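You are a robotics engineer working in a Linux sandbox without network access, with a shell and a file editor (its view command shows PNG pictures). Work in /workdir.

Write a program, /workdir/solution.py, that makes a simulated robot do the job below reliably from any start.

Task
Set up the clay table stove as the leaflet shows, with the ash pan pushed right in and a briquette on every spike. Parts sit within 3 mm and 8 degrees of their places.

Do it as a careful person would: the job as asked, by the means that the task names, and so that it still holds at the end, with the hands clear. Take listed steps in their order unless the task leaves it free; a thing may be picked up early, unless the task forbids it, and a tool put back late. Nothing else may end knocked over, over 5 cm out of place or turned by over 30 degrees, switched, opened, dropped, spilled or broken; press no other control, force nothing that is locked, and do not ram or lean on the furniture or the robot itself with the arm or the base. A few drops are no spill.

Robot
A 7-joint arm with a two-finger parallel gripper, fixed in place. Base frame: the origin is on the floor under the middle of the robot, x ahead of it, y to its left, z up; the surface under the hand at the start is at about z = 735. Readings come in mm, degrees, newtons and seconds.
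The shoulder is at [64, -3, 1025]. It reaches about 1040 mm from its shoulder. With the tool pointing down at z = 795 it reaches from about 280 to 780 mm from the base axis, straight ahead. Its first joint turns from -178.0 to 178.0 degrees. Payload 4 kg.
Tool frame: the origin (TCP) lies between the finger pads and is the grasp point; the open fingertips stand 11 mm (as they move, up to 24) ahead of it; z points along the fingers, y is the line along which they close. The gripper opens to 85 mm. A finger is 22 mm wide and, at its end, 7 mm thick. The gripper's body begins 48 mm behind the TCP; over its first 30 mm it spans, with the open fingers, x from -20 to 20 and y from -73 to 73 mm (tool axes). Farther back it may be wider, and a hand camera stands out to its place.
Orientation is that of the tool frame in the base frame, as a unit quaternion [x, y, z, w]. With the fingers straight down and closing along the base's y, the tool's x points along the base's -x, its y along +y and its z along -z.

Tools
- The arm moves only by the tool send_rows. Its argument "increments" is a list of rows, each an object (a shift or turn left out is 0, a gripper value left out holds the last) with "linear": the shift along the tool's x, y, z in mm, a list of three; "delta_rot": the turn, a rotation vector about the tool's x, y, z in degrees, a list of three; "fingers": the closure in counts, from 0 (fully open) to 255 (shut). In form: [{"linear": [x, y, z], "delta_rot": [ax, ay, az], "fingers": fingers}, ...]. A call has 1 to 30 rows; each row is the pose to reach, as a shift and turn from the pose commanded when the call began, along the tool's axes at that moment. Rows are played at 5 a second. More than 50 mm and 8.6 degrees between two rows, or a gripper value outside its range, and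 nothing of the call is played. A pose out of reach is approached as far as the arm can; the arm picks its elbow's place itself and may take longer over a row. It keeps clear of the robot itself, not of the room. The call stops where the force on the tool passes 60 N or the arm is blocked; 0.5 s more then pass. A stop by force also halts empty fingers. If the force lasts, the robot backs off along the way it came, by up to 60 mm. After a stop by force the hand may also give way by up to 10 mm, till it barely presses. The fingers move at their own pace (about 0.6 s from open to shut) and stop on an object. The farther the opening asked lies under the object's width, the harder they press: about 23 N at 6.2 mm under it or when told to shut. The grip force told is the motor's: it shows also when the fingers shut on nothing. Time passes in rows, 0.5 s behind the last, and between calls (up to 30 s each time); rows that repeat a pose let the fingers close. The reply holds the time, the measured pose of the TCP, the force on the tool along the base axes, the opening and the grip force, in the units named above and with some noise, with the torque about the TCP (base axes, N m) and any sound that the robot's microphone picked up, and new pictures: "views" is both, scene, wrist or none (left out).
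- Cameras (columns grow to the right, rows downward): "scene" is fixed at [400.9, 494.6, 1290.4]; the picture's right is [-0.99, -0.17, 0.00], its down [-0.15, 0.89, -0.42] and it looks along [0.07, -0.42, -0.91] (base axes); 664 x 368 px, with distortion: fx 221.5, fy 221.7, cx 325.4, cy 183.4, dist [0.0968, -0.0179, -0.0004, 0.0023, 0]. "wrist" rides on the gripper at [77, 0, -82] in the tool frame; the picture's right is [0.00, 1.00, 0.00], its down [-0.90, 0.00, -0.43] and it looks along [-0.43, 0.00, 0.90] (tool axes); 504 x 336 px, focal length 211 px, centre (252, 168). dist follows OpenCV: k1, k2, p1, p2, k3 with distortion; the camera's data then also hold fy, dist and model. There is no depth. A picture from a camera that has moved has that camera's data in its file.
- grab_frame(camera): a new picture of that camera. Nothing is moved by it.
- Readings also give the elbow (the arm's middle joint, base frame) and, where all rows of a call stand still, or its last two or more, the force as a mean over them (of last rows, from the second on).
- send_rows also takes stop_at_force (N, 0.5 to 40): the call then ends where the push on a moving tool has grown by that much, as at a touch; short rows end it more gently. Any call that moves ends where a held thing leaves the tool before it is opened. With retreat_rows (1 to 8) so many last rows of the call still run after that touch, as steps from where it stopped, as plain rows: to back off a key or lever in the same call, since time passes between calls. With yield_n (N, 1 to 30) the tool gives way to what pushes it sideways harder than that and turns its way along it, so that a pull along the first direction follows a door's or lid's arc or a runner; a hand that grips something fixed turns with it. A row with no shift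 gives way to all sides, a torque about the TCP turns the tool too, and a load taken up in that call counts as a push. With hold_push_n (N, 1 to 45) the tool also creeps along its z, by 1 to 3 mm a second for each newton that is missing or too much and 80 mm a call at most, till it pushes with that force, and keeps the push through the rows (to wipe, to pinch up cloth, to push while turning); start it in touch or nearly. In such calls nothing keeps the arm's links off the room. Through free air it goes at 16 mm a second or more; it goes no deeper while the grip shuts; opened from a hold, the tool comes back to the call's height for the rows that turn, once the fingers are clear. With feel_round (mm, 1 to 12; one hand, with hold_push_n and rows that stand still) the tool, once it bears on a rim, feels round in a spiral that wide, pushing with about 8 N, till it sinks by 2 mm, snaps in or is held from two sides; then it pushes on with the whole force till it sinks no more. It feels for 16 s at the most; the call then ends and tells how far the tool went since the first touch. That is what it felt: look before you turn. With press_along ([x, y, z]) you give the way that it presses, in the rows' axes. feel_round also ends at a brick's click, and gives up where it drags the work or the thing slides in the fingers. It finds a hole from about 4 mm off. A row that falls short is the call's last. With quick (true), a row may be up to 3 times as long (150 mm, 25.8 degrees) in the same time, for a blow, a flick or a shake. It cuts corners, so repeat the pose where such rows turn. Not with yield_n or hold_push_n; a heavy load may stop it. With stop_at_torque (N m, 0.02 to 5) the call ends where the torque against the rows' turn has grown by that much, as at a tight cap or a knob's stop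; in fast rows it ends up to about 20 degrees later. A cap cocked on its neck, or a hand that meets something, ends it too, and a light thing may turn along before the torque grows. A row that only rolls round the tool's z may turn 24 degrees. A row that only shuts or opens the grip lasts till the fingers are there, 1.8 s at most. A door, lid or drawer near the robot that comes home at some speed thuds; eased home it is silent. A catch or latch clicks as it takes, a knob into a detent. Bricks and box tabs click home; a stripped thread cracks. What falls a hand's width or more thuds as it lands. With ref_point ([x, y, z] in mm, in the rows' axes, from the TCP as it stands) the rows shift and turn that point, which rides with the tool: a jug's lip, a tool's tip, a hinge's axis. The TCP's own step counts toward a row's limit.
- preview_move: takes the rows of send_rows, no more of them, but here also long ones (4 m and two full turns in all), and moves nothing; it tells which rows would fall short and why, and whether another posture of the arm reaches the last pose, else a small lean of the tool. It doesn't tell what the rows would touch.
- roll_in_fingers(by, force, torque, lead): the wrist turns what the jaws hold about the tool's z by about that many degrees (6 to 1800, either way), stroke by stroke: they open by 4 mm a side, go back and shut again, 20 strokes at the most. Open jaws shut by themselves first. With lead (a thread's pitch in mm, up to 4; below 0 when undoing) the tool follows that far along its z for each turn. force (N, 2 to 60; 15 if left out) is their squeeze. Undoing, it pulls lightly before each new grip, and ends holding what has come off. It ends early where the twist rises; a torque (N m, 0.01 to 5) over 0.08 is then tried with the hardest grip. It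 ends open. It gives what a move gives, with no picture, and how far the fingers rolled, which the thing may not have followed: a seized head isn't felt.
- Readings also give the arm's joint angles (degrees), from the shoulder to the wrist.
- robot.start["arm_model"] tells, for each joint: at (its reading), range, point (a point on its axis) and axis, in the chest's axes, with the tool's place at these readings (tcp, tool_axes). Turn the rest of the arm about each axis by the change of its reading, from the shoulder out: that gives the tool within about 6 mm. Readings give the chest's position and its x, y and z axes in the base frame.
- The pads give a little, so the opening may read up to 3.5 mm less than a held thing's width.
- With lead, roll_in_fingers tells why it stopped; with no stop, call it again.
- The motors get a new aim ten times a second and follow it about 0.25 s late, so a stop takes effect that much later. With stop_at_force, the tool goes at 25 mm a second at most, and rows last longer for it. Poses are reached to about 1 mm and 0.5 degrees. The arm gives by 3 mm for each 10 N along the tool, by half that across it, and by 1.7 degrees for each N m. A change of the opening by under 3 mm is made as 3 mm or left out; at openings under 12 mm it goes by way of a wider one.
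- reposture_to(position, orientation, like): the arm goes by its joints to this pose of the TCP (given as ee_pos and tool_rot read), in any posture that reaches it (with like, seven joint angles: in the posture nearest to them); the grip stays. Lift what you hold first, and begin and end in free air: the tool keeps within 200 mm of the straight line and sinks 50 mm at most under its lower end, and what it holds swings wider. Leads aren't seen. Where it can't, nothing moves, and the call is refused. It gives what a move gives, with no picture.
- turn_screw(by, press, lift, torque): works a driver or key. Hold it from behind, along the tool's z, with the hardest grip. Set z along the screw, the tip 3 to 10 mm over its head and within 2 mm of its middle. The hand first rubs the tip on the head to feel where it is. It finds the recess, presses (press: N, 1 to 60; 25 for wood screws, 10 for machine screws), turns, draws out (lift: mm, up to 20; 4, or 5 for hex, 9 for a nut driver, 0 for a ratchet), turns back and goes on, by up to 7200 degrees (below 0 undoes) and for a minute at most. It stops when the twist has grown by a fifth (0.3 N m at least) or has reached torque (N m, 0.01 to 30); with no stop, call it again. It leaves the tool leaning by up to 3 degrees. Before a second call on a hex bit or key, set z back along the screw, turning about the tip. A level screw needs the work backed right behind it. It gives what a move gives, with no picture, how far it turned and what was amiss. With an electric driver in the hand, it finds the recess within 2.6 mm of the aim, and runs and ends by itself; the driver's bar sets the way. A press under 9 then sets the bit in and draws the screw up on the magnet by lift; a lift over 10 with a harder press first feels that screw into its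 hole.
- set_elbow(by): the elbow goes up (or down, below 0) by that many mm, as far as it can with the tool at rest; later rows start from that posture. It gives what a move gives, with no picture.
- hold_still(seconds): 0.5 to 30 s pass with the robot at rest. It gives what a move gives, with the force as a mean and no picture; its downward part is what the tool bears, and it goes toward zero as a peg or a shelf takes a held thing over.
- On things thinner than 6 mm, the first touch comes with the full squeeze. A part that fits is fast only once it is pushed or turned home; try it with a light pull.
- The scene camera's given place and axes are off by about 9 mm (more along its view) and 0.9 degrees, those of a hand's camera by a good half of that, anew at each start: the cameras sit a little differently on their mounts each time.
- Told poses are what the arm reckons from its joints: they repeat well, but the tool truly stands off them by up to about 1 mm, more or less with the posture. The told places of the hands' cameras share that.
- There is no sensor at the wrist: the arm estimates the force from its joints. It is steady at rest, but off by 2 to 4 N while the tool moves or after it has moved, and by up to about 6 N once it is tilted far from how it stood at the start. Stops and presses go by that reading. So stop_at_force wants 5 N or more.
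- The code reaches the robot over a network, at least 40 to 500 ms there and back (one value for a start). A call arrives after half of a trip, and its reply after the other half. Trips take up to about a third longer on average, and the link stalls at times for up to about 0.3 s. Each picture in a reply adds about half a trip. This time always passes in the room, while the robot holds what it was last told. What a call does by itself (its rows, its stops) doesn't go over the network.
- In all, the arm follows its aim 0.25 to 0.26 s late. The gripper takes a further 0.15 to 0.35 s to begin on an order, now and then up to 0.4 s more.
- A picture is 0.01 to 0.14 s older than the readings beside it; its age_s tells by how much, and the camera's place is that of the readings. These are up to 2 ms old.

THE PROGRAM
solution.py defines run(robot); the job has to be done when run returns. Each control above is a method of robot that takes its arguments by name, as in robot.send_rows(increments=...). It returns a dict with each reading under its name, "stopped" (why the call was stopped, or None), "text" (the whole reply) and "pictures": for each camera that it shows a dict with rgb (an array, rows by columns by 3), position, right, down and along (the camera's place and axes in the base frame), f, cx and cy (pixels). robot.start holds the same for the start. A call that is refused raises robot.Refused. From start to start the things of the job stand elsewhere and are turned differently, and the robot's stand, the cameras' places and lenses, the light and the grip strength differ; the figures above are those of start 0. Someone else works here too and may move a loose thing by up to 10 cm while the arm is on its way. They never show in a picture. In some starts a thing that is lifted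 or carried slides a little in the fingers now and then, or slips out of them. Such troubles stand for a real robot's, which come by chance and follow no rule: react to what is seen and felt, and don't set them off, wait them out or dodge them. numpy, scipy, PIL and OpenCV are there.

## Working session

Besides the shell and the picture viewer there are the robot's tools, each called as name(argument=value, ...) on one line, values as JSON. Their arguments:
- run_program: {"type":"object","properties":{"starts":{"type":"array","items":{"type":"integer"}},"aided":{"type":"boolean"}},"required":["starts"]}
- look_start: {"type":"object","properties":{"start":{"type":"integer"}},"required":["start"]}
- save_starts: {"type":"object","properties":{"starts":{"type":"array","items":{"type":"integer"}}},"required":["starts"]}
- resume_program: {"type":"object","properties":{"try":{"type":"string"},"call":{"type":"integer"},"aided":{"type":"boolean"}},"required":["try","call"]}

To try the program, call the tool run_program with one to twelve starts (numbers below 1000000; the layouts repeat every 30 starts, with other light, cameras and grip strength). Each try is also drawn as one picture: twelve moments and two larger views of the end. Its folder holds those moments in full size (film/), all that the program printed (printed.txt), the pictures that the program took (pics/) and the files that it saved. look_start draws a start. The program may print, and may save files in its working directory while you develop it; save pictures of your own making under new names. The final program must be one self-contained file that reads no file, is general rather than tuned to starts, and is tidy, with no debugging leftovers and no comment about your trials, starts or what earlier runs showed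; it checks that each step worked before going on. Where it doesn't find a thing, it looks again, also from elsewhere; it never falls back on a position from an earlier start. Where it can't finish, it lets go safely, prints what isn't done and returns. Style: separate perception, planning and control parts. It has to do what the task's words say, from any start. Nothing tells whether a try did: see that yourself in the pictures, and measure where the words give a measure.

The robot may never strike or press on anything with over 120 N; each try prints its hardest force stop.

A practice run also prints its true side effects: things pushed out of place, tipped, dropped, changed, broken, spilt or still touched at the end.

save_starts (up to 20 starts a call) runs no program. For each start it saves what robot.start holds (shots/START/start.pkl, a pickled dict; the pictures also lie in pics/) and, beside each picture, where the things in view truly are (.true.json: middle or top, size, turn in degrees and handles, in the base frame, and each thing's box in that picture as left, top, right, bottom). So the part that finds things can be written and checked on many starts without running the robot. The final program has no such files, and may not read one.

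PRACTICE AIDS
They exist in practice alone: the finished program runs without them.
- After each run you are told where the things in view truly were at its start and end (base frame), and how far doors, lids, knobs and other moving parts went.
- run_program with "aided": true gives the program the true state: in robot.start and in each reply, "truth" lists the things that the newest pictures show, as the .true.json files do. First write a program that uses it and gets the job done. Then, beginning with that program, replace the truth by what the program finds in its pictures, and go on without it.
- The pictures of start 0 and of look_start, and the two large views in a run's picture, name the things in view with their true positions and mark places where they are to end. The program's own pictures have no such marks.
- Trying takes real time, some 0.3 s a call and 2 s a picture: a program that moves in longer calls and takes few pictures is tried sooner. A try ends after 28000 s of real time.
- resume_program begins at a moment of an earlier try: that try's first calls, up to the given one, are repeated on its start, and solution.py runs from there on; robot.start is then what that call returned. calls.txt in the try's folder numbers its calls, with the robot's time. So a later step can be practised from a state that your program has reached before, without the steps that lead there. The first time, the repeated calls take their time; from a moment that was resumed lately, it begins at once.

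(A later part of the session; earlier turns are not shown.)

```bash
cd /workdir; dev/py chk.py 036; grep -n '!!\|reply' runs/036_start123/log.txt | cut -c1-260 | head -30; echo; sed -n 1,16p runs/036_start102/log.txt | cut -c1-150; echo; grep -n -B3 -A3 '!! ash' runs/036_start122/log.txt | cut -c1-200;  grep -n -B3 '!! grate\|!! briq' runs/036_start123/log.txt | cut -c1-200
```

```text
36_start102 12 pan:1.4/0/0 gra:1.4/0/0 bri:1.0/0/0 bri:1.2/0/0 bri:1.3/0/0 bri:1.2/0/0 bri:1.3/0/0 bri:1.0/0/0 res:0.6/0/0 res:0.6/0/0 res:1.0/0/0 pan:1.0/0/0 letgo 12 str 3 oor 0
36_start104 12 pan:1.0/0/0 gra:1.4/0/0 bri:1.4/0/0 bri:1.0/0/0 bri:1.3/0/0 bri:1.2/0/0 bri:0.8/0/0 bri:1.4/0/0 res:0.6/0/0 res:0.9/0/0 res:1.0/0/0 pan:1.0/0/0 letgo 12 str 2 oor 0
36_start110 12 pan:1.0/0/0 gra:0.0/0/0 bri:1.0/0/0 bri:1.0/0/0 bri:1.0/0/0 bri:0.2/0/0 bri:0.2/0/0 bri:1.0/0/0 res:0.6/0/0 res:0.9/0/0 res:1.0/0/0 pan:1.0/0/0 letgo 12 str 3 oor 0
36_start121 12 pan:0.0/0/0 gra:1.0/1/0 bri:1.0/0/0 bri:0.2/0/0 bri:1.3/0/0 bri:0.2/0/0 bri:1.3/0/0 bri:1.4/0/0 res:0.6/0/0 res:0.9/0/0 res:0.0/0/0 pan:0.0/0/0 letgo 12 str 2 oor 0
36_start122 12 pan:1.4/0/0 gra:0.0/0/0 bri:0.0/0/0 bri:0.2/0/0 bri:0.2/0/0 bri:0.2/0/0 bri:0.2/0/0 bri:0.0/0/180 res:0.6/0/0 res:0.9/0/0 res:1.0/0/0 pan:1.0/0/0 letgo 14 str 4 oor 0
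36_start123 12 pan:1.4/0/0 gra:1.4/0/0 bri:1.4/0/0 bri:1.0/0/0 bri:1.8/0/0 bri:0.2/0/0 bri:1.3/0/0 bri:1.0/0/0 res:0.6/0/0 res:0.9/0/0 res:0.0/0/0 pan:1.0/0/0 letgo 16 str 7 oor 1
22:[ 163.4 c63]   reply stopped in row 11: the force on the tool changed by as much as was asked; the commanded pose now lies on the row's line, as far along as the tool got [590.5, 192.7, 787.7] [-0.5, 0.8, 0.4] 17.9 stopped in row 11: the force on the tool c
31:[ 193.6 c75] !! grate: things are not where they were around the grate
64:[ 334.5 c141]   reply stopped in row 10: the force on the tool changed by as much as was asked; the commanded pose now lies on the row's line, as far along as the tool got [777.2, 195.3, 872.6] [-1.6, 1.1, 1.5] 34.3 stopped in row 10: the force on the tool 
67:[ 342.7 c145]   reply None [765.8, 191.6, 881.9] [-0.5, -0.9, -0.8] 34.3 out of reach, approached as far as the arm can: row 3 (row 3: joint 4 at its end (1 is at the shoulder); short by 8.0 mm and 0.0 degrees)
68:[ 344.3 c145] !! briquette 1: the arm fell short of a pose
69:[ 354.3 c148]   reply stopped in row 13: the force on the tool changed by as much as was asked; the commanded pose now lies on the row's line, as far along as the tool got [572.8, -126.3, 804.0] [-0.4, 0.0, 1.4] 34.3 stopped in row 13: the force on the tool
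158:[ 739.5 c322]   reply stopped in row 5: the held thing left the tool; the commanded pose is now the measured one [479.7, 426.3, 900.6] [0.4, 1.4, -0.8] 0.0 stopped in row 5: the held thing left the tool; the commanded pose is now the measured one
159:[ 741.3 c322] !! pan rest 1: a move was stopped (stopped in row 5: the held thing left the tool; the commanded pose is now the measured one)
270:[1311.7 c554]   reply stopped in row 9: the held thing left the tool; the commanded pose is now the measured one [674.8, 459.0, 843.6] [-1.5, -0.4, -1.9] 0.0 stopped in row 9: the held thing left the tool; the commanded pose is now the measured one
271:[1314.3 c554] !! grill pan: a move was stopped (stopped in row 9: the held thing left the tool; the commanded pose is now the measured one)
310:[1436.0 c605] !! The stove is set up.

[   7.9 c1] straightened [-22.3, 25.8, 1.1, 68.9, -0.8, 73.5, 0.7]
[  53.4 c22] found (v9) stove [671.9 193.7 800.4] tilt 0.1 yaw -0.1 sup 0.62/1593 
      grill pan [638.1 498.8 772.9] tilt 0.2 yaw -0.1 sup 0.69/1312 
      grate [701.3 -41.3 775.5] tilt 0.0 yaw 30.0 sup 0.65/1061 
      ash pan [540.1  10.4 759.6] tilt 0.0 yaw 89.7 sup 0.62/602 
      briquette [ 494.8 -196.3  770.1] tilt 1.8 yaw 36.0 sup 0.70/119 
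      briquette [ 587.4 -131.1  770.3] tilt 0.0 yaw -5.6 sup 0.62/208 
      briquette [ 519.8 -125.5  770.3] tilt 0.0 yaw 39.6 sup 0.62/182 
      briquette [ 664.2 -196.4  770.5] tilt 0.0 yaw 26.8 sup 0.61/144 
      briquette [ 769.4 -208.   770.4] tilt 0.0 yaw 38.6 sup 0.62/96 
      pan rest [507.8 383.8 757.4] tilt 0.0 yaw -0.0 sup 0.68/331 
      pan rest [508.1 271.7 757.3] tilt 0.0 yaw 0.0 sup 0.67/315 
      pan rest [533.7 339.8 757.3] tilt 0.0 yaw -0.0 sup 0.63/274
[  53.4 c22] plan ('ash pan', array([540.1,  10.4, 759.6]), 2.0, (array([-0.,  5.,  0.]), 89.69757154407944), -0.08330782776335931, 40)
[  82.8 c25] follow v10 True ash pan [539.6   9.7 759.5] tilt 0.0 yaw 89.9 sup 0.69/86  ERR [-0.4 -1.3 -0.5] tt 0
[  99.9 c34] in hand v11 ash pan sup 0.74/74 slide [ 1.4  0.3 12.5] [ 0.  -7.8  0.2] w 18.1  ERR [-1.1  0.2 -1.3] tt 8

18-[  90.2 c28] plan ('ash pan', array([486.8,  69.9, 757.1]), np.float64(6.2), (array([-0.3, 10.7,  0. ]), 2.0433064243685437), -90.00000000000001, 40)
19-[  97.1 c30] straightened [-13.8, 25.8, 0.0, 68.8, -0.1, 73.5, 0.1]
20-[ 101.4 c32] follow v13 False ash pan [486.8  69.9 757.1] tilt 4.3 yaw -177.9 sup 0.23/80  ERR [ 85.8 -37.1   7.1] tt 0
21:[ 101.4 c32] !! ash pan: things are not where they were around the ash pan
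22-[ 131.7 c46] found (v19) stove [722.7 243.8 800.9] tilt 0.1 yaw -0.0 sup 0.82/1560 
23-      grill pan [714.1 577.6 773.9] tilt 0.0 yaw 97.0 sup 0.88/682 
24-      grate [752.3   8.6 776. ] tilt 0.3 yaw 30.1 sup 0.80/572 
28-[ 183.1 c71] plan ('grate', array([751.9, -40.9, 776.6]), 0.0, (array([  0., -15.,   0.]), 0.08349703879000223), 29.977882719520977, 44)
29-[ 189.2 c73] straightened [7.3, 25.6, -0.7, 69.1, 0.2, 73.2, 0.2]
30-[ 193.6 c75] follow v16 False grate [751.9 -40.9 776.6] tilt 0.0 yaw 30.1 sup 0.12/172  ERR [ 56.9 -25.9   0.6] tt 0
31:[ 193.6 c75] !! grate: things are not where they were around the grate
--
65-[ 339.6 c143] in hand v33 briquette sup 0.66/47 slide [ 4.6  0.2 -0.9] [ 0.   9.4 -0. ] w 34.3  ERR [ 0.2  0.3 -0.6] tt 8
66-[ 339.6 c143]    drift [0.1 0.1 0. ]
67-[ 342.7 c145]   reply None [765.8, 191.6, 881.9] [-0.5, -0.9, -0.8] 34.3 out of reach, approached as far as the arm can: row 3 (row 3: joint 4 at its end (1 is at the shoulder); short by 8.0 mm and
68:[ 344.3 c145] !! briquette 1: the arm fell short of a pose
```

```bash
cd /workdir && ls && wc -l src/*.py && cat build.sh && cat src/a_geometry.py src/b_models.py
```

```text
__pycache__
all.txt
build.sh
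dev
mont.py
old
pics
runs
shots
solution.py
src
start0
  110 src/a_geometry.py
  257 src/b_models.py
  491 src/c_perception.py
  353 src/d_planning.py
  550 src/e_control.py
 1761 total
#!/bin/sh
cd /workdir; cat src/a_*.py src/b_*.py src/c_*.py src/d_*.py src/e_*.py $1 > solution.py; python -m py_compile solution.py && wc -l solution.py
"""Sets up the clay table stove: ash pan, grate, briquettes, pan rests, grill pan.

Lengths are in mm, angles in degrees, poses are 4x4 matrices in the base frame.
The file has five parts: geometry, models, perception, planning, control.
"""
import collections
import contextlib
import functools
import itertools
import math
from dataclasses import dataclass, replace

import cv2
import numpy as np
from scipy import fft
from scipy.spatial import ConvexHull
from scipy.spatial.transform import Rotation


# =============================================================================
# Geometry
# =============================================================================

UP = np.array([0.0, 0.0, 1.0])


def shift(x=0.0, y=0.0, z=0.0):
    pose = np.eye(4)
    pose[:3, 3] = x, y, z
    return pose


def turn(x=0.0, y=0.0, z=0.0):
    """The pose that turns by the rotation vector (x, y, z)."""
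    pose = np.eye(4)
    pose[:3, :3] = cv2.Rodrigues(np.radians([float(x), float(y), float(z)]))[0]
    return pose


def inverse(pose):
    return np.linalg.inv(pose)


def apply(pose, points):
    return np.asarray(points, float) @ pose[:3, :3].T + pose[:3, 3]


def origin(pose):
    return pose[:3, 3]


def located(pose, position):
    """The same orientation at another position."""
    pose = pose.copy()
    pose[:3, 3] = position
    return pose


def raised(pose, by):
    return shift(z=by) @ pose


def at_height(pose, z):
    return raised(pose, z - pose[2, 3])


def rotation_vector(pose):
    return Rotation.from_matrix(pose[:3, :3]).as_rotvec(degrees=True)


def wrap(angle, period=360.0):
    return (angle + period / 2) % period - period / 2


def bearing(vector):
    return math.degrees(math.atan2(vector[1], vector[0]))


def heading(angle):
    return np.array([math.cos(math.radians(angle)), math.sin(math.radians(angle)), 0.0])


def yaw(pose):
    return bearing(pose[:3, 0])


def tilt(pose):
    return math.degrees(math.acos(np.clip(pose[2, 2], -1, 1)))


def distance(a, b):
    return float(np.linalg.norm(origin(a) - origin(b)))


def angle_between(a, b):
    return float(np.linalg.norm(rotation_vector(inverse(a) @ b)))


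def hand(side, lean=0.0):
    """Tool orientation: camera towards bearing `side`, fingers pointing `lean` out of plumb that way."""
    return turn(z=side) @ turn(y=-lean) @ turn(x=180)


def lean_and_side(pose):
    """Splits a tool orientation into a lean (a level rotation vector, as seen from the side) and the camera's side."""
    axis = np.cross(-UP, pose[:3, 2])
    size = np.linalg.norm(axis)
    lean = axis / max(size, 1e-9) * math.degrees(math.atan2(size, -pose[2, 2]))
    side = yaw(turn(*-lean) @ pose)
    return apply(turn(z=-side), lean), side


# =============================================================================
# Models
# =============================================================================

def polygon(radius, z, sides, centre=(0.0, 0.0)):
    angles = np.arange(sides) * 2 * np.pi / sides
    return np.c_[centre[0] + radius * np.cos(angles), centre[1] + radius * np.sin(angles), np.full(sides, z)]


def rectangle(x0, x1, y0, y1, z):
    return np.array([[x0, y0, z], [x1, y0, z], [x1, y1, z], [x0, y1, z]], float)


def box(x0, x1, y0, y1, z0, z1):
    return np.vstack([rectangle(x0, x1, y0, y1, z0), rectangle(x0, x1, y0, y1, z1)])


def prism(radius, z0, z1, sides=12, centre=(0.0, 0.0)):
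    return np.vstack([polygon(radius, z0, sides, centre), polygon(radius, z1, sides, centre)])


def wall(*rings, pieces):
    """Cuts a closed wall, given by the rings of its cross-section's corners, into convex pieces."""
    return [np.vstack([ring[np.arange(k * len(ring) // pieces, (k + 1) * len(ring) // pieces + 1) % len(ring)]
                       for ring in rings]) for k in range(pieces)]


def line(a, b, count):
    """Samples of a straight edge, as rows of a point and a direction."""
    a, b = np.array(a, float), np.array(b, float)
    shares = np.arange(1, count + 1)[:, None] / (count + 1)
    return np.c_[a + (b - a) * shares, np.tile((b - a) / np.linalg.norm(b - a), (count, 1))]


def loop(corners, spacing):
    ends = zip(corners, np.roll(corners, -1, axis=0))
    return np.vstack([line(a, b, max(2, int(np.linalg.norm(b - a) / spacing))) for a, b in ends])


def circle(radius, z, count, centre=(0.0, 0.0)):
    spokes = polygon(1.0, 0.0, count)
    return np.c_[polygon(radius, z, count, centre), np.cross(UP, spokes)]


def uprights(lower, upper, count):
    return np.vstack([line(a, b, count) for a, b in zip(lower, upper)])


def rod(a, b, radius, count):
    """Samples of a round rod, as rows of a point, a direction and the radius."""
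    return np.c_[line(a, b, count), np.full(count, radius)]


class Shape:
    """A rigid part: convex solids for hiding and collisions, sharp edges and round rods for seeing it.

    The origin is the middle of its underside. It looks the same after a turn by `period` about z.
    """

    def __init__(self, name, solids, edges=(), rods=(), period=360):
        self.name, self.solids, self.period = name, solids, period
        self.edges = np.vstack([np.zeros((0, 6)), *edges])
        self.rods = np.vstack([np.zeros((0, 7)), *rods])
        self.corners = np.vstack(solids)
        self.centre = (self.corners.min(0) + self.corners.max(0)) / 2
        self.radius = np.linalg.norm(self.corners - self.centre, axis=1).max()
        self.is_small = self.radius < 40
        faces = [np.unique(ConvexHull(solid).equations.round(4), axis=0) for solid in solids]
        self.faces = np.vstack(faces)
        self.first_faces = np.cumsum([0, *map(len, faces[:-1])])

    def skin(self):
        """Points spread over and through its solids."""
        shares = np.linspace(0, 1, 7)[:, None, None, None]
        points = np.vstack([(solid[:, None] * shares + solid * (1 - shares)).reshape(-1, 3) for solid in self.solids])
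        spacing = np.where(np.linalg.norm(points, axis=1, keepdims=True) < 70, 5, 14)
        _, first = np.unique(np.c_[np.round(points / spacing), spacing], axis=0, return_index=True)
        return np.vstack([self.corners, points[first]])

    def contours(self, eye):
        """Samples of its edges and of its rods' outlines as they appear from `eye`."""
        points, directions, radii = np.split(self.rods, (3, 6), axis=1)
        across = np.cross(directions, eye - points)
        ratios = radii / np.linalg.norm(across, axis=1, keepdims=True).clip(radii)
        middles = points + np.cross(across, directions) * ratios ** 2
        aside = across * ratios * np.sqrt(1 - ratios ** 2)
        outlines = [np.c_[middles + side * aside, directions][ratios[:, 0] < 1] for side in (1, -1)]
        return np.vstack([self.edges, *outlines])

    def _heights(self, points):
        return self.faces[:, :3] @ points.T + self.faces[:, 3:]

    def hides(self, points, eye, shrink):
        """Which lines of sight pass through it, made smaller by `shrink` all round."""
        climb = self.faces[:, :3] @ (eye - points).T
        crossing = -(self._heights(points) + shrink) / np.where(np.abs(climb) < 1e-9, 1e-9, climb)
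        enter = np.maximum.reduceat(np.where(climb < 0, crossing, 0.0), self.first_faces).clip(0, None)
        leave = np.minimum.reduceat(np.where(climb >= 0, crossing, 1.0), self.first_faces).clip(None, 1)
        return (enter < leave).any(0)

    def gaps(self, points):
        """A lower bound on each point's distance from it, below zero inside."""
        return np.maximum.reduceat(self._heights(points), self.first_faces).min(0)


@dataclass(eq=False)
class Thing:
    shape: Shape
    pose: np.ndarray
    support: float = 0.0
    shown: int = 0

    @property
    def centre(self):
        return apply(self.pose, self.shape.centre)

    @property
    def corners(self):
        return apply(self.pose, self.shape.corners)

    def gaps(self, points):
        return self.shape.gaps(apply(inverse(self.pose), points))

    def gap_to(self, other):
        if np.linalg.norm(self.centre - other.centre) > self.shape.radius + other.shape.radius + 60:
            return 60.0
        return min(a.gaps(apply(b.pose, b.shape.skin)).min() for a, b in ((self, other), (other, self)))


STOVE_RADIUS, STOVE_HEIGHT, LEDGE_HEIGHT, SLOT_FLOOR = 112.8, 100.0, 46.0, 12.5
PINS = [99.0 * heading(angle)[:2] for angle in (30, 150, 270)]
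SPIKES = [54.0 * heading(angle)[:2] for angle in range(0, 360, 60)]
GRATE_THICKNESS, BRIQUETTE_HEIGHT, REST_HEIGHT, BOARD_THICKNESS = 5.0, 52.0, 26.0, 10.0
SLOT_PITCH = 18


def stove_shape():
    """The slot for the ash pan opens towards -x."""
    mouth, lip, ledge = (polygon(97, z, 6) for z in (STOVE_HEIGHT, 95.3, LEDGE_HEIGHT))
    foot = np.vstack([polygon(104, 0, 24), polygon(108.2, LEDGE_HEIGHT, 24)])
    cheek = np.vstack([foot[foot[:, 1] > 43], rectangle(-94, 94, 43, 44, 0), rectangle(-99, 99, 43, 44, LEDGE_HEIGHT)])
    solids = wall(polygon(STOVE_RADIUS, STOVE_HEIGHT, 24), polygon(108.2, LEDGE_HEIGHT, 24), mouth, ledge, pieces=6)
    solids += [cheek, cheek * [1, -1, 1], box(60, 104, -43, 43, 0, LEDGE_HEIGHT), box(-102, 60, -43, 43, 0, SLOT_FLOOR)]
    solids += [prism(5, STOVE_HEIGHT, 112, 8, pin) for pin in PINS]
    edges = [circle(STOVE_RADIUS, STOVE_HEIGHT, 60), loop(mouth, 12), loop(lip, 12), loop(ledge, 12),
             uprights(ledge, lip, 3)]
    for z in (SLOT_FLOOR, LEDGE_HEIGHT):
        edges += [line((-65, y, z), (60, y, z), 8) for y in (-43, 43)] + [line((60, -43, z), (60, 43, z), 6)]
    rods = [rod((*pin, STOVE_HEIGHT), (*pin, 111), 5.0, 3) for pin in PINS]
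    return Shape("stove", solids, edges, rods)


def board_shape():
    """The kit's board, with its rail along the side towards +x."""
    top = rectangle(-160, 160, -440, 440, BOARD_THICKNESS)
    solids = [box(-160, 160, -440, 440, 0, BOARD_THICKNESS), box(150, 160, -440, 440, 0, 26)]
    return Shape("board", solids, [line(top[3], top[0], 60), line(top[0], top[1], 20), line(top[2], top[3], 20)])


def ash_pan_shape():
    """The handle points towards -x."""
    rim, floor = rectangle(-60, 97.2, -38.5, 38.5, 23.4), rectangle(-57.5, 95.5, -35.7, 35.7, 3.5)
    plate, handle = box(-68.5, -66.2, -46.6, 46.6, 0, 30.5), box(-98.3, -68.5, -9, 9, 5, 23.3)
    solids = wall(rim, rectangle(-59, 97, -37.2, 37.2, 0), rectangle(-59, 96.2, -37.5, 37.5, 23.4), floor, pieces=4)
    solids += [box(-66, 95, -35, 35, 0, 3.5), plate, handle]
    edges = [loop(floor, 10), loop(handle[4:], 5), line(plate[4], plate[7], 10), line(plate[5], plate[6], 10),
             uprights(plate[[0, 3]], plate[[4, 7]], 4)]
    rods = [rod(rim[k], rim[(k + 1) % 4], 0.8, (10, 5)[k % 2]) for k in range(4)]
    return Shape("ash pan", solids, edges, rods)


def grate_shape():
    edges = [loop(polygon(93.5, GRATE_THICKNESS - 0.5, 6), 9), circle(9, 62, 12)]
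    for angle in range(30, 360, 60):
        edges += [circle(size, GRATE_THICKNESS - 0.5, 6, reach * heading(angle))
                  for reach, size in ((30, 4.7), (48, 5.7), (67, 5.7))]
    solids = [prism(93.5, 0, GRATE_THICKNESS - 0.5, 6), prism(5, 4, 46, 8), prism(9, 46, 62)]
    solids += [prism(3.8, 4, 22, 6, spike) for spike in SPIKES]
    rods = [rod((0, 0, 8), (0, 0, 44), 5.0, 4), rod((0, 0, 46), (0, 0, 62), 9.0, 4)]
    rods += [rod((*spike, 6), (*spike, 19), 4.0, 2) for spike in SPIKES]
    return Shape("grate", solids, edges, rods, period=60)


def briquette_shape():
    bottom, top = polygon(20, 0, 6), polygon(20, BRIQUETTE_HEIGHT, 6)
    edges = [loop(top, 4), loop(bottom, 6), uprights(bottom, top, 6), circle(6.25, 0, 10),
             circle(6.25, BRIQUETTE_HEIGHT, 10)]
    return Shape("briquette", [np.vstack([bottom, top])], edges, period=60)


def rest_shape():
    edges = [circle(11, REST_HEIGHT, 18), circle(12, 24.5, 18), circle(12, 0, 18), circle(6, 0, 12)]
    solid = np.vstack([prism(12, 0, 24.5, 18), polygon(11, REST_HEIGHT, 18)])
    return Shape("pan rest", [solid], edges, [rod((0, 0, 0), (0, 0, 24.5), 12.0, 5)], period=0)


def dome_height(radius):
    return 3.5 + 57 * math.sqrt(1 - (radius / 86) ** 2)


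def handle_rods():
    bars = [rod((end * 141.5, -18, 33), (end * 141.5, 18, 33), 2.8, 8) for end in (1, -1)]
    return bars + [rod((end * 127, side * 27.3, 28), (end * 138, side * 24, 32), 2.8, 3)
                   for end in (1, -1) for side in (1, -1)]


def grill_pan_shape():
    """The handles point along x. The slots in the dome look like thin dark rods."""
    solids = wall(polygon(125, 30, 24), polygon(121.3, 30, 24), polygon(116, 3.5, 24), polygon(118, 0, 24), pieces=24)
    solids += [prism(116, 0, 3), np.vstack([polygon(radius, dome_height(radius) - 1, 16) for radius in (85, 72, 52, 20)])]
    solids += [box(end * 124, end * 144, -30, 30, 26, 28) for end in (1, -1)]
    edges = [circle(125, 30, 72), circle(121.3, 30, 48), circle(114.9, 3.5, 48), circle(85.4, 6.5, 48)]
    slots = [rod(*(radius * heading(angle) + dome_height(radius) * UP for radius in (middle - 3, middle + 3)), 0.95, 1)
             for angle in range(0, 360, SLOT_PITCH) for middle in (40, 54, 66)]
    return Shape("grill pan", solids, edges, handle_rods() + slots, period=180)


def fingertip_reach(opening):
    """How far the fingertips stand ahead of the TCP."""
    return float(np.interp(opening, (24, 35, 50, 70, 85), (24, 22.8, 20.6, 16, 11)))


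@functools.cache
def fingers_shape(opening):
    """Fingers and palm in the tool frame: what the hand camera sees of the hand."""
    inner, tip = opening / 2, fingertip_reach(opening)
    pad = box(-11, 11, inner, inner + 7.5, tip - 37.5, tip)
    back = np.vstack([rectangle(-8, 8, inner + 7, inner + 10, tip - 4),
                      box(-8, 8, inner + 7, inner + 14, tip - 40, tip - 10)])
    link = np.vstack([rectangle(-14, 14, inner + 3, inner + 16, tip - 37),
                      rectangle(-14, 14, inner + 2, inner + 32, tip - 48),
                      rectangle(-20, 20, 0.4 * inner, inner + 32, tip - 60),
                      box(-20, 20, 5, max(inner + 31, 62), -87, -63)])
    sides = [part * [1, side, 1] for part in (pad, back, link) for side in (1, -1)]
    return Shape("fingers", sides + [box(-20, 20, -30, 30, -65, -48)])


@functools.cache
def hand_shape(opening):
    """The whole hand in the tool frame: fingers, body, wrist and camera."""
    body = [prism(38, -125, -65, 8), prism(47, -260, -125, 8), box(38, 110, -27, 27, -125, -72)]
    return Shape("hand", fingers_shape(opening).solids + body)


STOVE, BOARD, ASH_PAN, GRATE = stove_shape(), board_shape(), ash_pan_shape(), grate_shape()
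BRIQUETTE, REST, GRILL_PAN = briquette_shape(), rest_shape(), grill_pan_shape()
REST_SOCKET = Shape("socket", REST.solids, [circle(6, 0, 24)])
PAN_HANDLES = Shape("handles", GRILL_PAN.solids, rods=handle_rods())
KIT = {GRILL_PAN: 1, GRATE: 1, ASH_PAN: 1, BRIQUETTE: len(SPIKES), REST: len(PINS)}

# Unseen bodies in the stove's frame: the table, the space behind the board, and the ash pan's way into its slot.
TABLE = Shape("table", [box(-900, 900, -1200, 1200, -60, -BOARD_THICKNESS)])
BACKDROP = Shape("backdrop", [np.vstack([rectangle(140, 400, -700, 700, -10), rectangle(295, 400, -700, 700, 270)])])
RUNWAY = Shape("runway", [box(-340, -100, -54, 54, 8, 150)])
```

```bash
cd /workdir && cat src/c_perception.py
```

```text
# =============================================================================
# Perception
# =============================================================================

class Camera:
    """The hand camera's place on the tool, shared by all its pictures so that it can be refined later."""

    def __init__(self, picture, tool):
        told = shift(*picture["position"])
        axes = np.array([picture["right"], picture["down"], picture["along"]]).T
        told[:3, :3] = Rotation.from_matrix(axes).as_matrix()
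        self.told = self.mount = inverse(tool) @ told


class View:
    """A picture of the hand camera, with the hand as it stood."""

    def __init__(self, picture, tool, opening, camera):
        self.image = picture["rgb"].astype(np.float32)
        self.focal, self.middle = picture["f"], np.array([picture["cx"], picture["cy"]]) - 0.5
        self.size = np.array(self.image.shape[1::-1])
        self.camera = camera
        self.hand = Thing(fingers_shape(round(opening)), tool)
        steps = np.diff(cv2.blur(self.image, (1, 3)), axis=1)
        self.grain = max(0.6, float(np.percentile(np.sqrt((steps ** 2).mean(2)), 35)))

    @property
    def pose(self):
        return self.hand.pose @ self.camera.mount

    def project(self, points):
        seen = apply(inverse(self.pose), points)
        return seen[:, :2] / np.maximum(seen[:, 2:], 1.0) * self.focal + self.middle

    def shows(self, points, thing, blockers):
        """Which points of the thing are in the picture and not hidden by the hand or the blockers."""
        pixels, eye = self.project(points), origin(self.pose)
        shown = ((pixels > 3) & (pixels < self.size - 4)).all(1)
        sight = thing.centre - eye
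        for blocker, shrink in [(self.hand, -1.0)] + [(blocker, 0.4) for blocker in blockers]:
            offset = blocker.centre - eye
            miss = offset - sight * np.clip(offset @ sight / (sight @ sight), 0, 1)
            if shown.any() and np.linalg.norm(miss) < blocker.shape.radius + thing.shape.radius:
                local = inverse(blocker.pose)
                shown[shown] = ~blocker.shape.hides(apply(local, points[shown]), apply(local, eye), shrink)
        return shown

    def sample(self, pixels):
        pixels = pixels.astype(np.float32)
        return cv2.remap(self.image, pixels[..., 0], pixels[..., 1], cv2.INTER_CUBIC, borderMode=cv2.BORDER_REPLICATE)

    def nearest_edges(self, pixels, normals, span):
        """For each pixel, the offset along its normal of the likeliest edge, and how distinct that is (0 to 1)."""
        offsets = np.arange(-span - 1, span + 1.01, 0.5)
        probes = pixels[:, None] + offsets[:, None] * normals[:, None]
        along = (normals[:, ::-1] * [-1, 1])[:, None]
        profiles = sum(self.sample(probes + k * along) for k in (-1, 0, 1)) / 3
        slope = np.sqrt(((profiles[:, 2:] - profiles[:, :-2]) ** 2).mean(2))
        peaks = (slope[:, 1:-1] >= slope[:, :-2]) & (slope[:, 1:-1] > slope[:, 2:])
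        offsets = offsets[2:-2]
        merit = peaks * np.sqrt(slope[:, 1:-1]) * np.exp(-0.85 * (offsets / span) ** 2)
        best, rows = merit.argmax(1), np.arange(len(pixels))
        before, peak, after = (slope[rows, best + k] for k in range(3))
        offset = offsets[best] + 0.25 * (before - after) / np.minimum(before - 2 * peak + after, -1e-6)
        distinct = np.clip((peak / self.grain - 1.5) / 3, 0, 1) * peaks[rows, best]
        return np.clip(offset, -span - 1, span + 1), distinct

    def match(self, thing, others, span):
        """Pairs the thing's visible contours with edges in the picture."""
        contours = thing.shape.contours(apply(inverse(thing.pose), origin(self.pose)))
        points, directions = apply(thing.pose, contours[:, :3]), contours[:, 3:] @ thing.pose[:3, :3].T
        shown = self.shows(points, thing, [thing, *others])
        if not shown.any():
            return None
        points, pixels = points[shown], self.project(points[shown])
        tangents = self.project(points + 0.1 * directions[shown]) - pixels
        normals = tangents[:, ::-1] * [-1, 1] / np.linalg.norm(tangents, axis=1, keepdims=True).clip(1e-9)
        offsets, distinct = self.nearest_edges(pixels, normals, span)
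        seen = apply(inverse(self.pose), points)
        slopes = np.c_[normals, -(normals * seen[:, :2]).sum(1) / seen[:, 2]] * self.focal / seen[:, 2:]
        return Match(points, slopes @ self.pose[:3, :3].T, offsets, distinct)

    def overhead(self, height, area):
        """The picture as a map of the level plane at that height, and where that map is valid."""
        plane = np.array([[area.cell, 0, area.LOW[0]], [0, area.cell, area.LOW[1]], [0, 0, height], [0, 0, 1]])
        lens = np.array([[self.focal, 0, self.middle[0]], [0, self.focal, self.middle[1]], [0, 0, 1]])
        warp = lens @ (inverse(self.pose) @ plane)[:3]
        free = np.ones(self.image.shape[:2], np.uint8)
        for solid in self.hand.shape.solids:
            outline = cv2.convexHull(self.project(apply(self.hand.pose, solid)).clip(-4000, 4000).astype(np.int32))
            cv2.fillConvexPoly(free, outline, 0)
        free = cv2.erode(free, np.ones((9, 9), np.uint8), borderValue=0)
        flags = cv2.INTER_LINEAR | cv2.WARP_INVERSE_MAP
        return (cv2.warpPerspective(self.image, warp, area.size, flags=flags),
                cv2.warpPerspective(free, warp, area.size, flags=flags))


@dataclass
class Match:
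    """Contour points, how their pixels move across the edge per mm, and where the picture has that edge."""
    points: np.ndarray
    slopes: np.ndarray
    offsets: np.ndarray
    distinct: np.ndarray

    def rows(self, frame):
        """How the pixels move with a shift and a turn of the points in that frame."""
        slopes, arms = self.slopes @ frame[:3, :3], apply(inverse(frame), self.points)
        return np.c_[slopes, np.radians(np.cross(arms, slopes))]


def robust_step(rows, matches, span, spread, taken):
    """The step that best explains the matches, outliers aside, with the total kept near zero by `spread`."""
    rows, stiffness = np.vstack(rows), (0.6 / np.maximum(spread, 1e-4)) ** 2
    offsets = np.concatenate([match.offsets for match in matches])
    weights = np.concatenate([match.distinct for match in matches])
    step = np.zeros(len(spread))
    for _ in range(5):
        weighted = rows.T * weights / (1 + (4 * (offsets - rows @ step) / span) ** 2)
        step = np.linalg.solve(weighted @ rows + np.diag(stiffness), weighted @ offsets - stiffness * taken)
    return step


def small_motion(step):
    return shift(*step[:3]) @ turn(*step[3:])


WIDE_SPANS, NEAR_SPANS = (8, 6, 4, 3, 2, 1.5, 1.5), (4, 3, 2, 1.5, 1.5)
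ON_A_SURFACE = (10, 10, 0.2, 0.05, 0.05, 10)
IN_A_SEAT = (3, 3, 0.3, 0.3, 0.3, 3)
UPRIGHT_ANYWHERE = (10, 10, 10, 0.05, 0.05, 10)
ANY_WAY = (10, 10, 10, 10, 10, 10)

# Shares of a contour that a picture must confirm. Mirroring steel and black on black show only faintly.
ABSENT, FAINT, BELIEVED, CONFIRMED = 0.33, 0.46, 0.53, 0.6


def fit(thing, views, others, spread, spans=NEAR_SPANS, frame=None):
    """The thing moved so that its contours meet the pictures' edges.

    `spread` tells how far it may shift and turn along the axes of `frame` (the base's, at its middle).
    """
    frame = shift(*thing.centre) if frame is None else frame
    fitted, taken = Thing(thing.shape, thing.pose), np.zeros(6)
    for span in spans:
        matches = [match for view in views if (match := view.match(fitted, others, span))]
        if not matches:
            break
        taken += robust_step([match.rows(frame) for match in matches], matches, span, spread, taken)
        fitted.pose = frame @ small_motion(taken) @ inverse(frame) @ thing.pose
    return rated(fitted, views, others)


def rated(thing, views, others):
    """Notes how many of the thing's contour points are in view, and the share that the pictures confirm."""
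    matches = [match for view in views if (match := view.match(thing, others, 1.5))]
    votes = [match.distinct * np.exp(-(match.offsets / 0.8) ** 2) for match in matches]
    thing.shown = sum(map(len, votes))
    thing.support = float(np.concatenate(votes).mean()) if thing.shown >= 20 else 0.0
    return thing


def evidence(thing):
    return (thing.support - 0.4) * math.sqrt(thing.shown)


def off_colour(thing, views, others):
    """How far a briquette is from looking black, or a pan rest from looking like steel; 0 where it does."""
    if not thing.shape.is_small:
        return 0.0
    points = apply(thing.pose, 0.6 * thing.shape.corners + 0.4 * thing.shape.centre)
    pixels = [(view, view.project(points[view.shows(points, thing, others)])) for view in views]
    colours = np.vstack([np.zeros((1, 3))] + [view.sample(seen[None])[0] for view, seen in pixels if len(seen)])
    light = np.percentile(colours.max(1), 80)
    tint = np.percentile(np.ptp(colours, axis=1) / (colours.max(1) + 15), 70)
    return max(0.0, tint - 0.2) + max(0.0, light - 120 if thing.shape is BRIQUETTE else 110 - light) / 400


def likelier(expected, unexpected):
    """The expected fit, unless the other one is clearly better. Few contour points make for a weak case."""
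    margin = 0.04 + 0.8 / math.sqrt(max(unexpected.shown, 1))
    return unexpected if unexpected.support > max(expected.support, ABSENT) + margin else expected


def calibrate(camera, stove, views):
    """Refines the camera's mount together with the stove's pose, from views of the stove from several sides."""
    frame, spread = shift(*stove.centre), np.array([20, 20, 10, 0.05, 0.05, 5, 6, 6, 6, 1, 1, 1])

    def assume(taken):
        camera.mount = camera.told @ small_motion(taken[6:])
        return Thing(STOVE, frame @ small_motion(taken[:6]) @ inverse(frame) @ stove.pose)

    def refined(taken):
        for span in (12, 10, 8, *WIDE_SPANS):
            guess = assume(taken)
            pairs = [(match, view.pose) for view in views if (match := view.match(guess, [], span))]
            rows = [np.c_[match.rows(frame), -match.rows(eye)] for match, eye in pairs]
            if rows:
                taken = taken + robust_step(rows, [match for match, _ in pairs], span, spread * (1.5 / span) ** 2, taken)
        return taken

    starts = [np.zeros(12), *(side * 7 * np.eye(12)[axis] for axis in (6, 7, 8) for side in (1, -1))]
    best = max(map(refined, starts), key=lambda taken: evidence(rated(assume(taken), views, [])))
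    return rated(assume(best), views, [])


class EdgeMap:
    """Edge directions of some views, laid out on level planes, in which outlines are looked for."""

    LOW, HIGH = np.array([250.0, -500.0]), np.array([1000.0, 900.0])

    def __init__(self, views, cell=2.0):
        self.views, self.cell = views, cell
        self.size = tuple(fft.next_fast_len(int(length / cell)) for length in self.HIGH - self.LOW)
        self.layers = {}

    def _layer(self, height):
        if height not in self.layers:
            total, cover = 0.0, 0.0
            for view in self.views:
                image, valid = view.overhead(height, self)
                image = cv2.GaussianBlur(image, (0, 0), 0.8)
                dx, dy = (cv2.Sobel(image, cv2.CV_32F, *order, scale=1 / 8) for order in ((1, 0), (0, 1)))
                doubled = (dx * dx - dy * dy).mean(2) + 2j * (dx * dy).mean(2)
                total = total + valid * doubled / ((dx * dx + dy * dy).mean(2) + (2.5 * view.grain) ** 2)
                cover = cover + valid
            self.layers[height] = fft.fft2((total / np.maximum(cover, 1)).astype(np.complex64))
        return self.layers[height]

    def _agreement(self, samples):
        """How well the edges fit these samples of level contours, for every shift of them across the map."""
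        heights = np.round(samples[:, 2] / 3) * 3
        spectrum, count = 0.0, 0
        for height in np.unique(heights):
            chosen = samples[heights == height]
            if len(chosen) >= 0.15 * len(samples):
                stencil = np.zeros(self.size[::-1], np.complex64)
                column, row = np.round(chosen[:, :2] / self.cell).astype(int).T
                np.add.at(stencil, (row % self.size[1], column % self.size[0]), -(chosen[:, 3] + 1j * chosen[:, 4]) ** 2)
                spectrum = spectrum + self._layer(height) * fft.fft2(stencil).conj()
                count += len(chosen)
        return fft.ifft2(spectrum).real / count

    def _likeness(self, shape, pose):
        """How well the shape's outline from above fits. Edges must run both ways, so that long lines don't count."""
        eye = apply(inverse(pose), [0.0, 0.0, 1e4])
        contours = shape.contours(eye)
        contours = contours[~shape.hides(contours[:, :3] + 1.5 * pose[2, :3], eye, -0.1)]
        samples = np.c_[apply(pose, contours[:, :3]), contours[:, 3:] @ pose[:3, :3].T]
        level, lengthwise = np.abs(samples[:, 5]) < 0.4, np.abs(contours[:, 3]) > 0.7
        first, second = (self._agreement(samples[level & way]) for way in (lengthwise, ~lengthwise))
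        return np.sqrt(first.clip(0) * second.clip(0))

    def propose(self, shape, poses, count):
        """The best places for the shape, each in the best of the given poses (which stand at x = y = 0)."""
        best, choice = np.full(self.size[::-1], -1.0), np.zeros(self.size[::-1], int)
        for index, pose in enumerate(poses):
            likeness = self._likeness(shape, pose)
            choice[likeness > best] = index
            best = np.maximum(best, likeness)
        proposals = []
        for _ in range(count):
            row, column = np.unravel_index(best.argmax(), best.shape)
            place = self.LOW + self.cell * np.array([column, row])
            proposals.append(Thing(shape, shift(*place) @ poses[choice[row, column]]))
            cv2.circle(best, (int(column), int(row)), int(16 / self.cell), -1.0, -1)
        return proposals


UPRIGHT, ON_ITS_SIDE, UPSIDE_DOWN = turn(), turn(x=90), turn(x=180)

# For each part: the ways it can lie, each with the turns about the vertical that are worth trying.
ATTITUDES = {
    GRILL_PAN: [(UPRIGHT, [0])],
    GRATE: [(UPRIGHT, range(0, 60, 4))],
    ASH_PAN: [(UPRIGHT, range(0, 360, 4))],
    BRIQUETTE: [(UPRIGHT, range(0, 60, 12)), (ON_ITS_SIDE, range(0, 180, 10))],
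    REST: [(UPRIGHT, [0]), (UPSIDE_DOWN, [0]), (ON_ITS_SIDE, range(0, 180, 15))],
}


def resting(shape, orientation, level):
    """The pose with that orientation in which the shape lies on the level, centred over x = y = 0."""
    middle, lowest = apply(orientation, shape.centre), apply(orientation, shape.corners)[:, 2].min()
    return shift(-middle[0], -middle[1], level - lowest) @ orientation


def turned(thing, rotation):
    """The thing turned about its middle, along its own axes."""
    return Thing(thing.shape, thing.pose @ shift(*thing.shape.centre) @ rotation @ shift(*-thing.shape.centre))


def standing(thing):
    """A briquette, which is alike at both ends, with its upper end as its top."""
    if thing.shape is BRIQUETTE and tilt(thing.pose) > 90:
        return replace(thing, pose=turned(thing, UPSIDE_DOWN).pose)
    return thing


def with_socket_found(rest, views, others):
    """The pan rest with its socket at the end where the views show it."""
    ways = [rest, replace(rest, pose=turned(rest, UPSIDE_DOWN).pose)]
    sockets = [fit(Thing(REST_SOCKET, way.pose), views, others, (0.5, 0.5, 0.5, 1, 1, 1), (2, 1.5)) for way in ways]
    return ways[int(np.argmax([socket.support if socket.shown >= 20 else BELIEVED for socket in sockets]))]


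def with_handles_found(pan, views, others):
    """The grill pan, turned until the slots in its dome meet the pictures, then slot by slot until its handles do."""
    starts = [turned(pan, turn(z=share * SLOT_PITCH)) for share in (0, 1 / 3, -1 / 3)]
    pan = max((fit(start, views, others, IN_A_SEAT) for start in starts), key=evidence)
    ways = [turned(pan, turn(z=angle)) for angle in range(0, 180, SLOT_PITCH)]
    best = max(ways, key=lambda way: evidence(rated(Thing(PAN_HANDLES, way.pose), views, others)))
    return rated(best, views, others)


def facings(stove, views):
    """The stove, fitted once for each way that its six-sided mouth can face."""
    return [fit(Thing(STOVE, stove.pose @ turn(z=angle)), views, [], UPRIGHT_ANYWHERE) for angle in range(0, 360, 60)]


def find_stove(views, level):
    """The stove's rough pose in all its facings, from whichever view shows it best: the views need not agree."""
    poses = [shift(z=level) @ turn(z=angle) for angle in range(0, 180, 6)]
    fits = {fit(stove, [view], [], UPRIGHT_ANYWHERE, WIDE_SPANS): view
            for view in views for stove in EdgeMap([view], cell=3.0).propose(STOVE, poses, 2)}
    best = max(fits, key=evidence)
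    return facings(best, [fits[best]])


# How parts give in the fingers: the spread of a fit along the tool's axes.
SITTING_FAST = (0.6, 0.5, 1.2, 0.3, 0.6, 0.5)
DROOPING = {GRILL_PAN: (0.6, 0.3, 1.2, 2, 0.02, 0.3), ASH_PAN: (0.6, 0.3, 1.2, 0.1, 3, 0.3)}


def find_in_hand(shape, grasp, view, others):
    """A held thing as the view shows it. `grasp` is its pose in the tool frame as last known."""
    pads = view.hand.pose @ shift(z=12)
    spread = DROOPING.get(shape, SITTING_FAST)
    axis = heading(90 * round(bearing(apply(grasp, shape.centre)) / 90) - 90)

    def droops(angles):
        return [turn(*angle * axis) for angle in angles] if shape in DROOPING else [turn()]

    def best(asides, depths, turns):
        starts = [Thing(shape, pads @ shift(x=aside, z=depth) @ rotation @ shift(z=-12) @ grasp)
                  for aside, depth, rotation in itertools.product(asides, depths, turns)]
        return max((fit(start, [view], others, spread, WIDE_SPANS[1:], pads) for start in starts), key=evidence)

    slight = droops(range(-4, 9, 2))
    found = likelier(best([0], [0], slight), best([0], (-4, 4, 8, 12, 16), slight))
    if found.support < BELIEVED and shape in DROOPING:
        found = likelier(found, best([0], (0, 5, 10), droops(range(10, 31, 2))))
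    if found.support < FAINT:
        found = likelier(found, best((-10, -5, 0, 5, 10), (-5, 0, 6, 12), [turn(y=y) for y in range(-20, 21, 10)]))
    return found


class Scene:
    """What is known of the bench: the stove on its board, the parts in place, and the loose ones."""

    def __init__(self, stove):
        self.stove = stove
        self.board = Thing(BOARD, stove.pose @ shift(-32, 0, -BOARD_THICKNESS))
        self.bounds = [self.board, Thing(TABLE, stove.pose), Thing(BACKDROP, stove.pose)]
        self.level = stove.pose[2, 3]
        self.placed, self.loose, self.refuted = {}, [], []

    def things(self, without=None):
        return [thing for thing in [self.stove, *self.placed.values(), *self.loose] if thing is not without]

    def obstacles(self, without=None):
        return self.things(without) + self.bounds

    @property
    def top(self):
        return max(thing.corners[:, 2].max() for thing in self.things())

    def on_board(self, points):
        return self.board.gaps(np.c_[points[:, :2], np.full(len(points), self.level - 5)]) < 0

    def missing(self, shape):
        return KIT[shape] - sum(thing.shape is shape for thing in self.things())

    def _tipped(self, thing):
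        """The thing as it would lie across the board's edge, with one end on the table."""
        for angle in (3.5, 7):
            slope = shift(*thing.centre) @ turn(*-angle * self.board.pose[:3, 1]) @ shift(*-thing.centre) @ thing.pose
            lowest = apply(slope, thing.shape.corners)[:, 2].min()
            yield Thing(thing.shape, raised(slope, self.level - BOARD_THICKNESS - lowest))

    def _sightings(self, shape, edge_map):
        """Fits of the shape to whatever looks like it on the board or on the table."""
        others, views = self.things(), edge_map.views
        for (attitude, angles), drop in itertools.product(ATTITUDES[shape], (0, BOARD_THICKNESS)):
            poses = [resting(shape, turn(z=angle) @ attitude, self.level - drop) for angle in angles]
            for proposal in edge_map.propose(shape, poses, 2 * self.missing(shape) + (10 if shape.is_small else 2)):
                over = self.on_board(proposal.corners)
                if over.any() if drop == 0 else not over.all():
                    yield fit(proposal, views, others, ON_A_SURFACE)
                if not shape.is_small:
                    yield fit(proposal, views, others, ANY_WAY, WIDE_SPANS)
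                if over.any() and not over.all():
                    yield from (fit(start, views, others, ANY_WAY) for start in self._tipped(proposal))

    def _is_free(self, thing):
        return (all(thing.gap_to(other) > -4 for other in self.things())
                and all(thing.gap_to(bound) > -6 for bound in self.bounds))

    def _credit(self, thing, views):
        """How far a sighting is believed: less where little of it shows, or where it lies oddly."""
        doubt = 4 / max(thing.shown, 1) + off_colour(thing, views, self.things()) + 0.03 * (tilt(thing.pose) > 1)
        refuted = any(other.shape is thing.shape and distance(other.pose, thing.pose) < 8 for other in self.refuted)
        return thing.support - doubt - 0.08 * refuted

    def find_loose(self, views, hints=()):
        """Looks for all parts that are not in place. `hints` are things worth checking where they are said to be."""
        self.loose = []
        edge_map = EdgeMap(views)
        for shape in KIT:
            if not self.missing(shape):
                continue
            fits = [thing for thing in self._sightings(shape, edge_map) if thing.support > BELIEVED]
            credits = {thing: self._credit(thing, views) for thing in fits}
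            for hint in hints:
                if hint.shape is shape and (thing := self.locate(hint, views)).shown > 60:
                    credits[thing] = self._credit(thing, views) + BELIEVED - FAINT
            for thing in sorted(credits, key=credits.get, reverse=True):
                if self.missing(shape) and credits[thing] > BELIEVED and self._is_free(thing):
                    thing = with_handles_found(thing, views, self.things()) if shape is GRILL_PAN else standing(thing)
                    self.loose.append(thing)

    def locate(self, thing, views):
        """A thing that should be about there. It takes several views to tell that it lies another way."""
        others = self.things(thing)
        found = fit(thing, views, others, IN_A_SEAT, WIDE_SPANS[1:])
        return likelier(found, fit(thing, views, others, ANY_WAY, WIDE_SPANS)) if len(views) > 1 else found

    def settle(self, thing, views):
        """Works out from close views how a small thing lies. Forgets it if it isn't there."""
        self.loose.remove(thing)
        others = self.things()
        starts = [turned(thing, turn(z=roll) @ turn(x=pitch))
                  for roll in ((0, 20, 40) if thing.shape is BRIQUETTE else (0, 90)) for pitch in (0, 15, -15)]
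        free = max((fit(start, views, others, ANY_WAY, WIDE_SPANS) for start in starts), key=evidence)
        found = likelier(fit(thing, views, others, ON_A_SURFACE, WIDE_SPANS), free)
        if found.support > FAINT:
            self.loose.append(with_socket_found(found, views, others) if thing.shape is REST else standing(found))
        else:
            self.refuted.append(thing)

    def follow(self, thing, view):
        """Updates a loose thing from a close view. False where it, or one next to it, is not where it was."""
        found = fit(thing, [view], self.things(thing), ON_A_SURFACE, WIDE_SPANS[1:])
        excuses = (thing.shape is REST) + (distance(found.pose, thing.pose) < 2.5)
        if found.support < (CONFIRMED, FAINT, ABSENT)[excuses]:
            self.refuted.append(thing)
            return False
        thing.pose = found.pose
        for other in self.loose:
            if other is not thing and other.gap_to(thing) < 60:
                seen = fit(other, [view], self.things(other), ON_A_SURFACE)
                if seen.shown > 40 and seen.support < ABSENT:
                    return False
        return True

    def seated(self, thing, views):
        """A part on the stove, as the views show it relative to the stove."""
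        found = self.locate(thing, views)
        if thing.shape is GRILL_PAN:
            found = with_handles_found(found, views, self.things(thing))
        others = [found, *(other for other in self.placed.values() if other is not thing)]
        found.pose = inverse(self.drift(views, others)) @ found.pose
        return found

    def lacks_stove(self, views, others):
        """Whether the views show that the stove is not where it was."""
        seen = fit(self.stove, views, others, IN_A_SEAT)
        return seen.shown > 80 and (seen.support < ABSENT or distance(seen.pose, self.stove.pose) > 4)

    def move_stove(self, stove):
        """Takes the stove's new pose, and the parts in it along."""
        for thing in self.placed.values():
            thing.pose = stove.pose @ inverse(self.stove.pose) @ thing.pose
        self.stove = stove

    def drift(self, views, others):
        """How far the stove appears shifted in these views, which tells the arm's error in their postures."""
        seen = fit(self.stove, views, others, (0.7, 0.7, 0.15, 0.01, 0.01, 0.05), NEAR_SPANS[1:])
        return shift(*(origin(seen.pose) - origin(self.stove.pose))) if seen.support > CONFIRMED else shift()
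```

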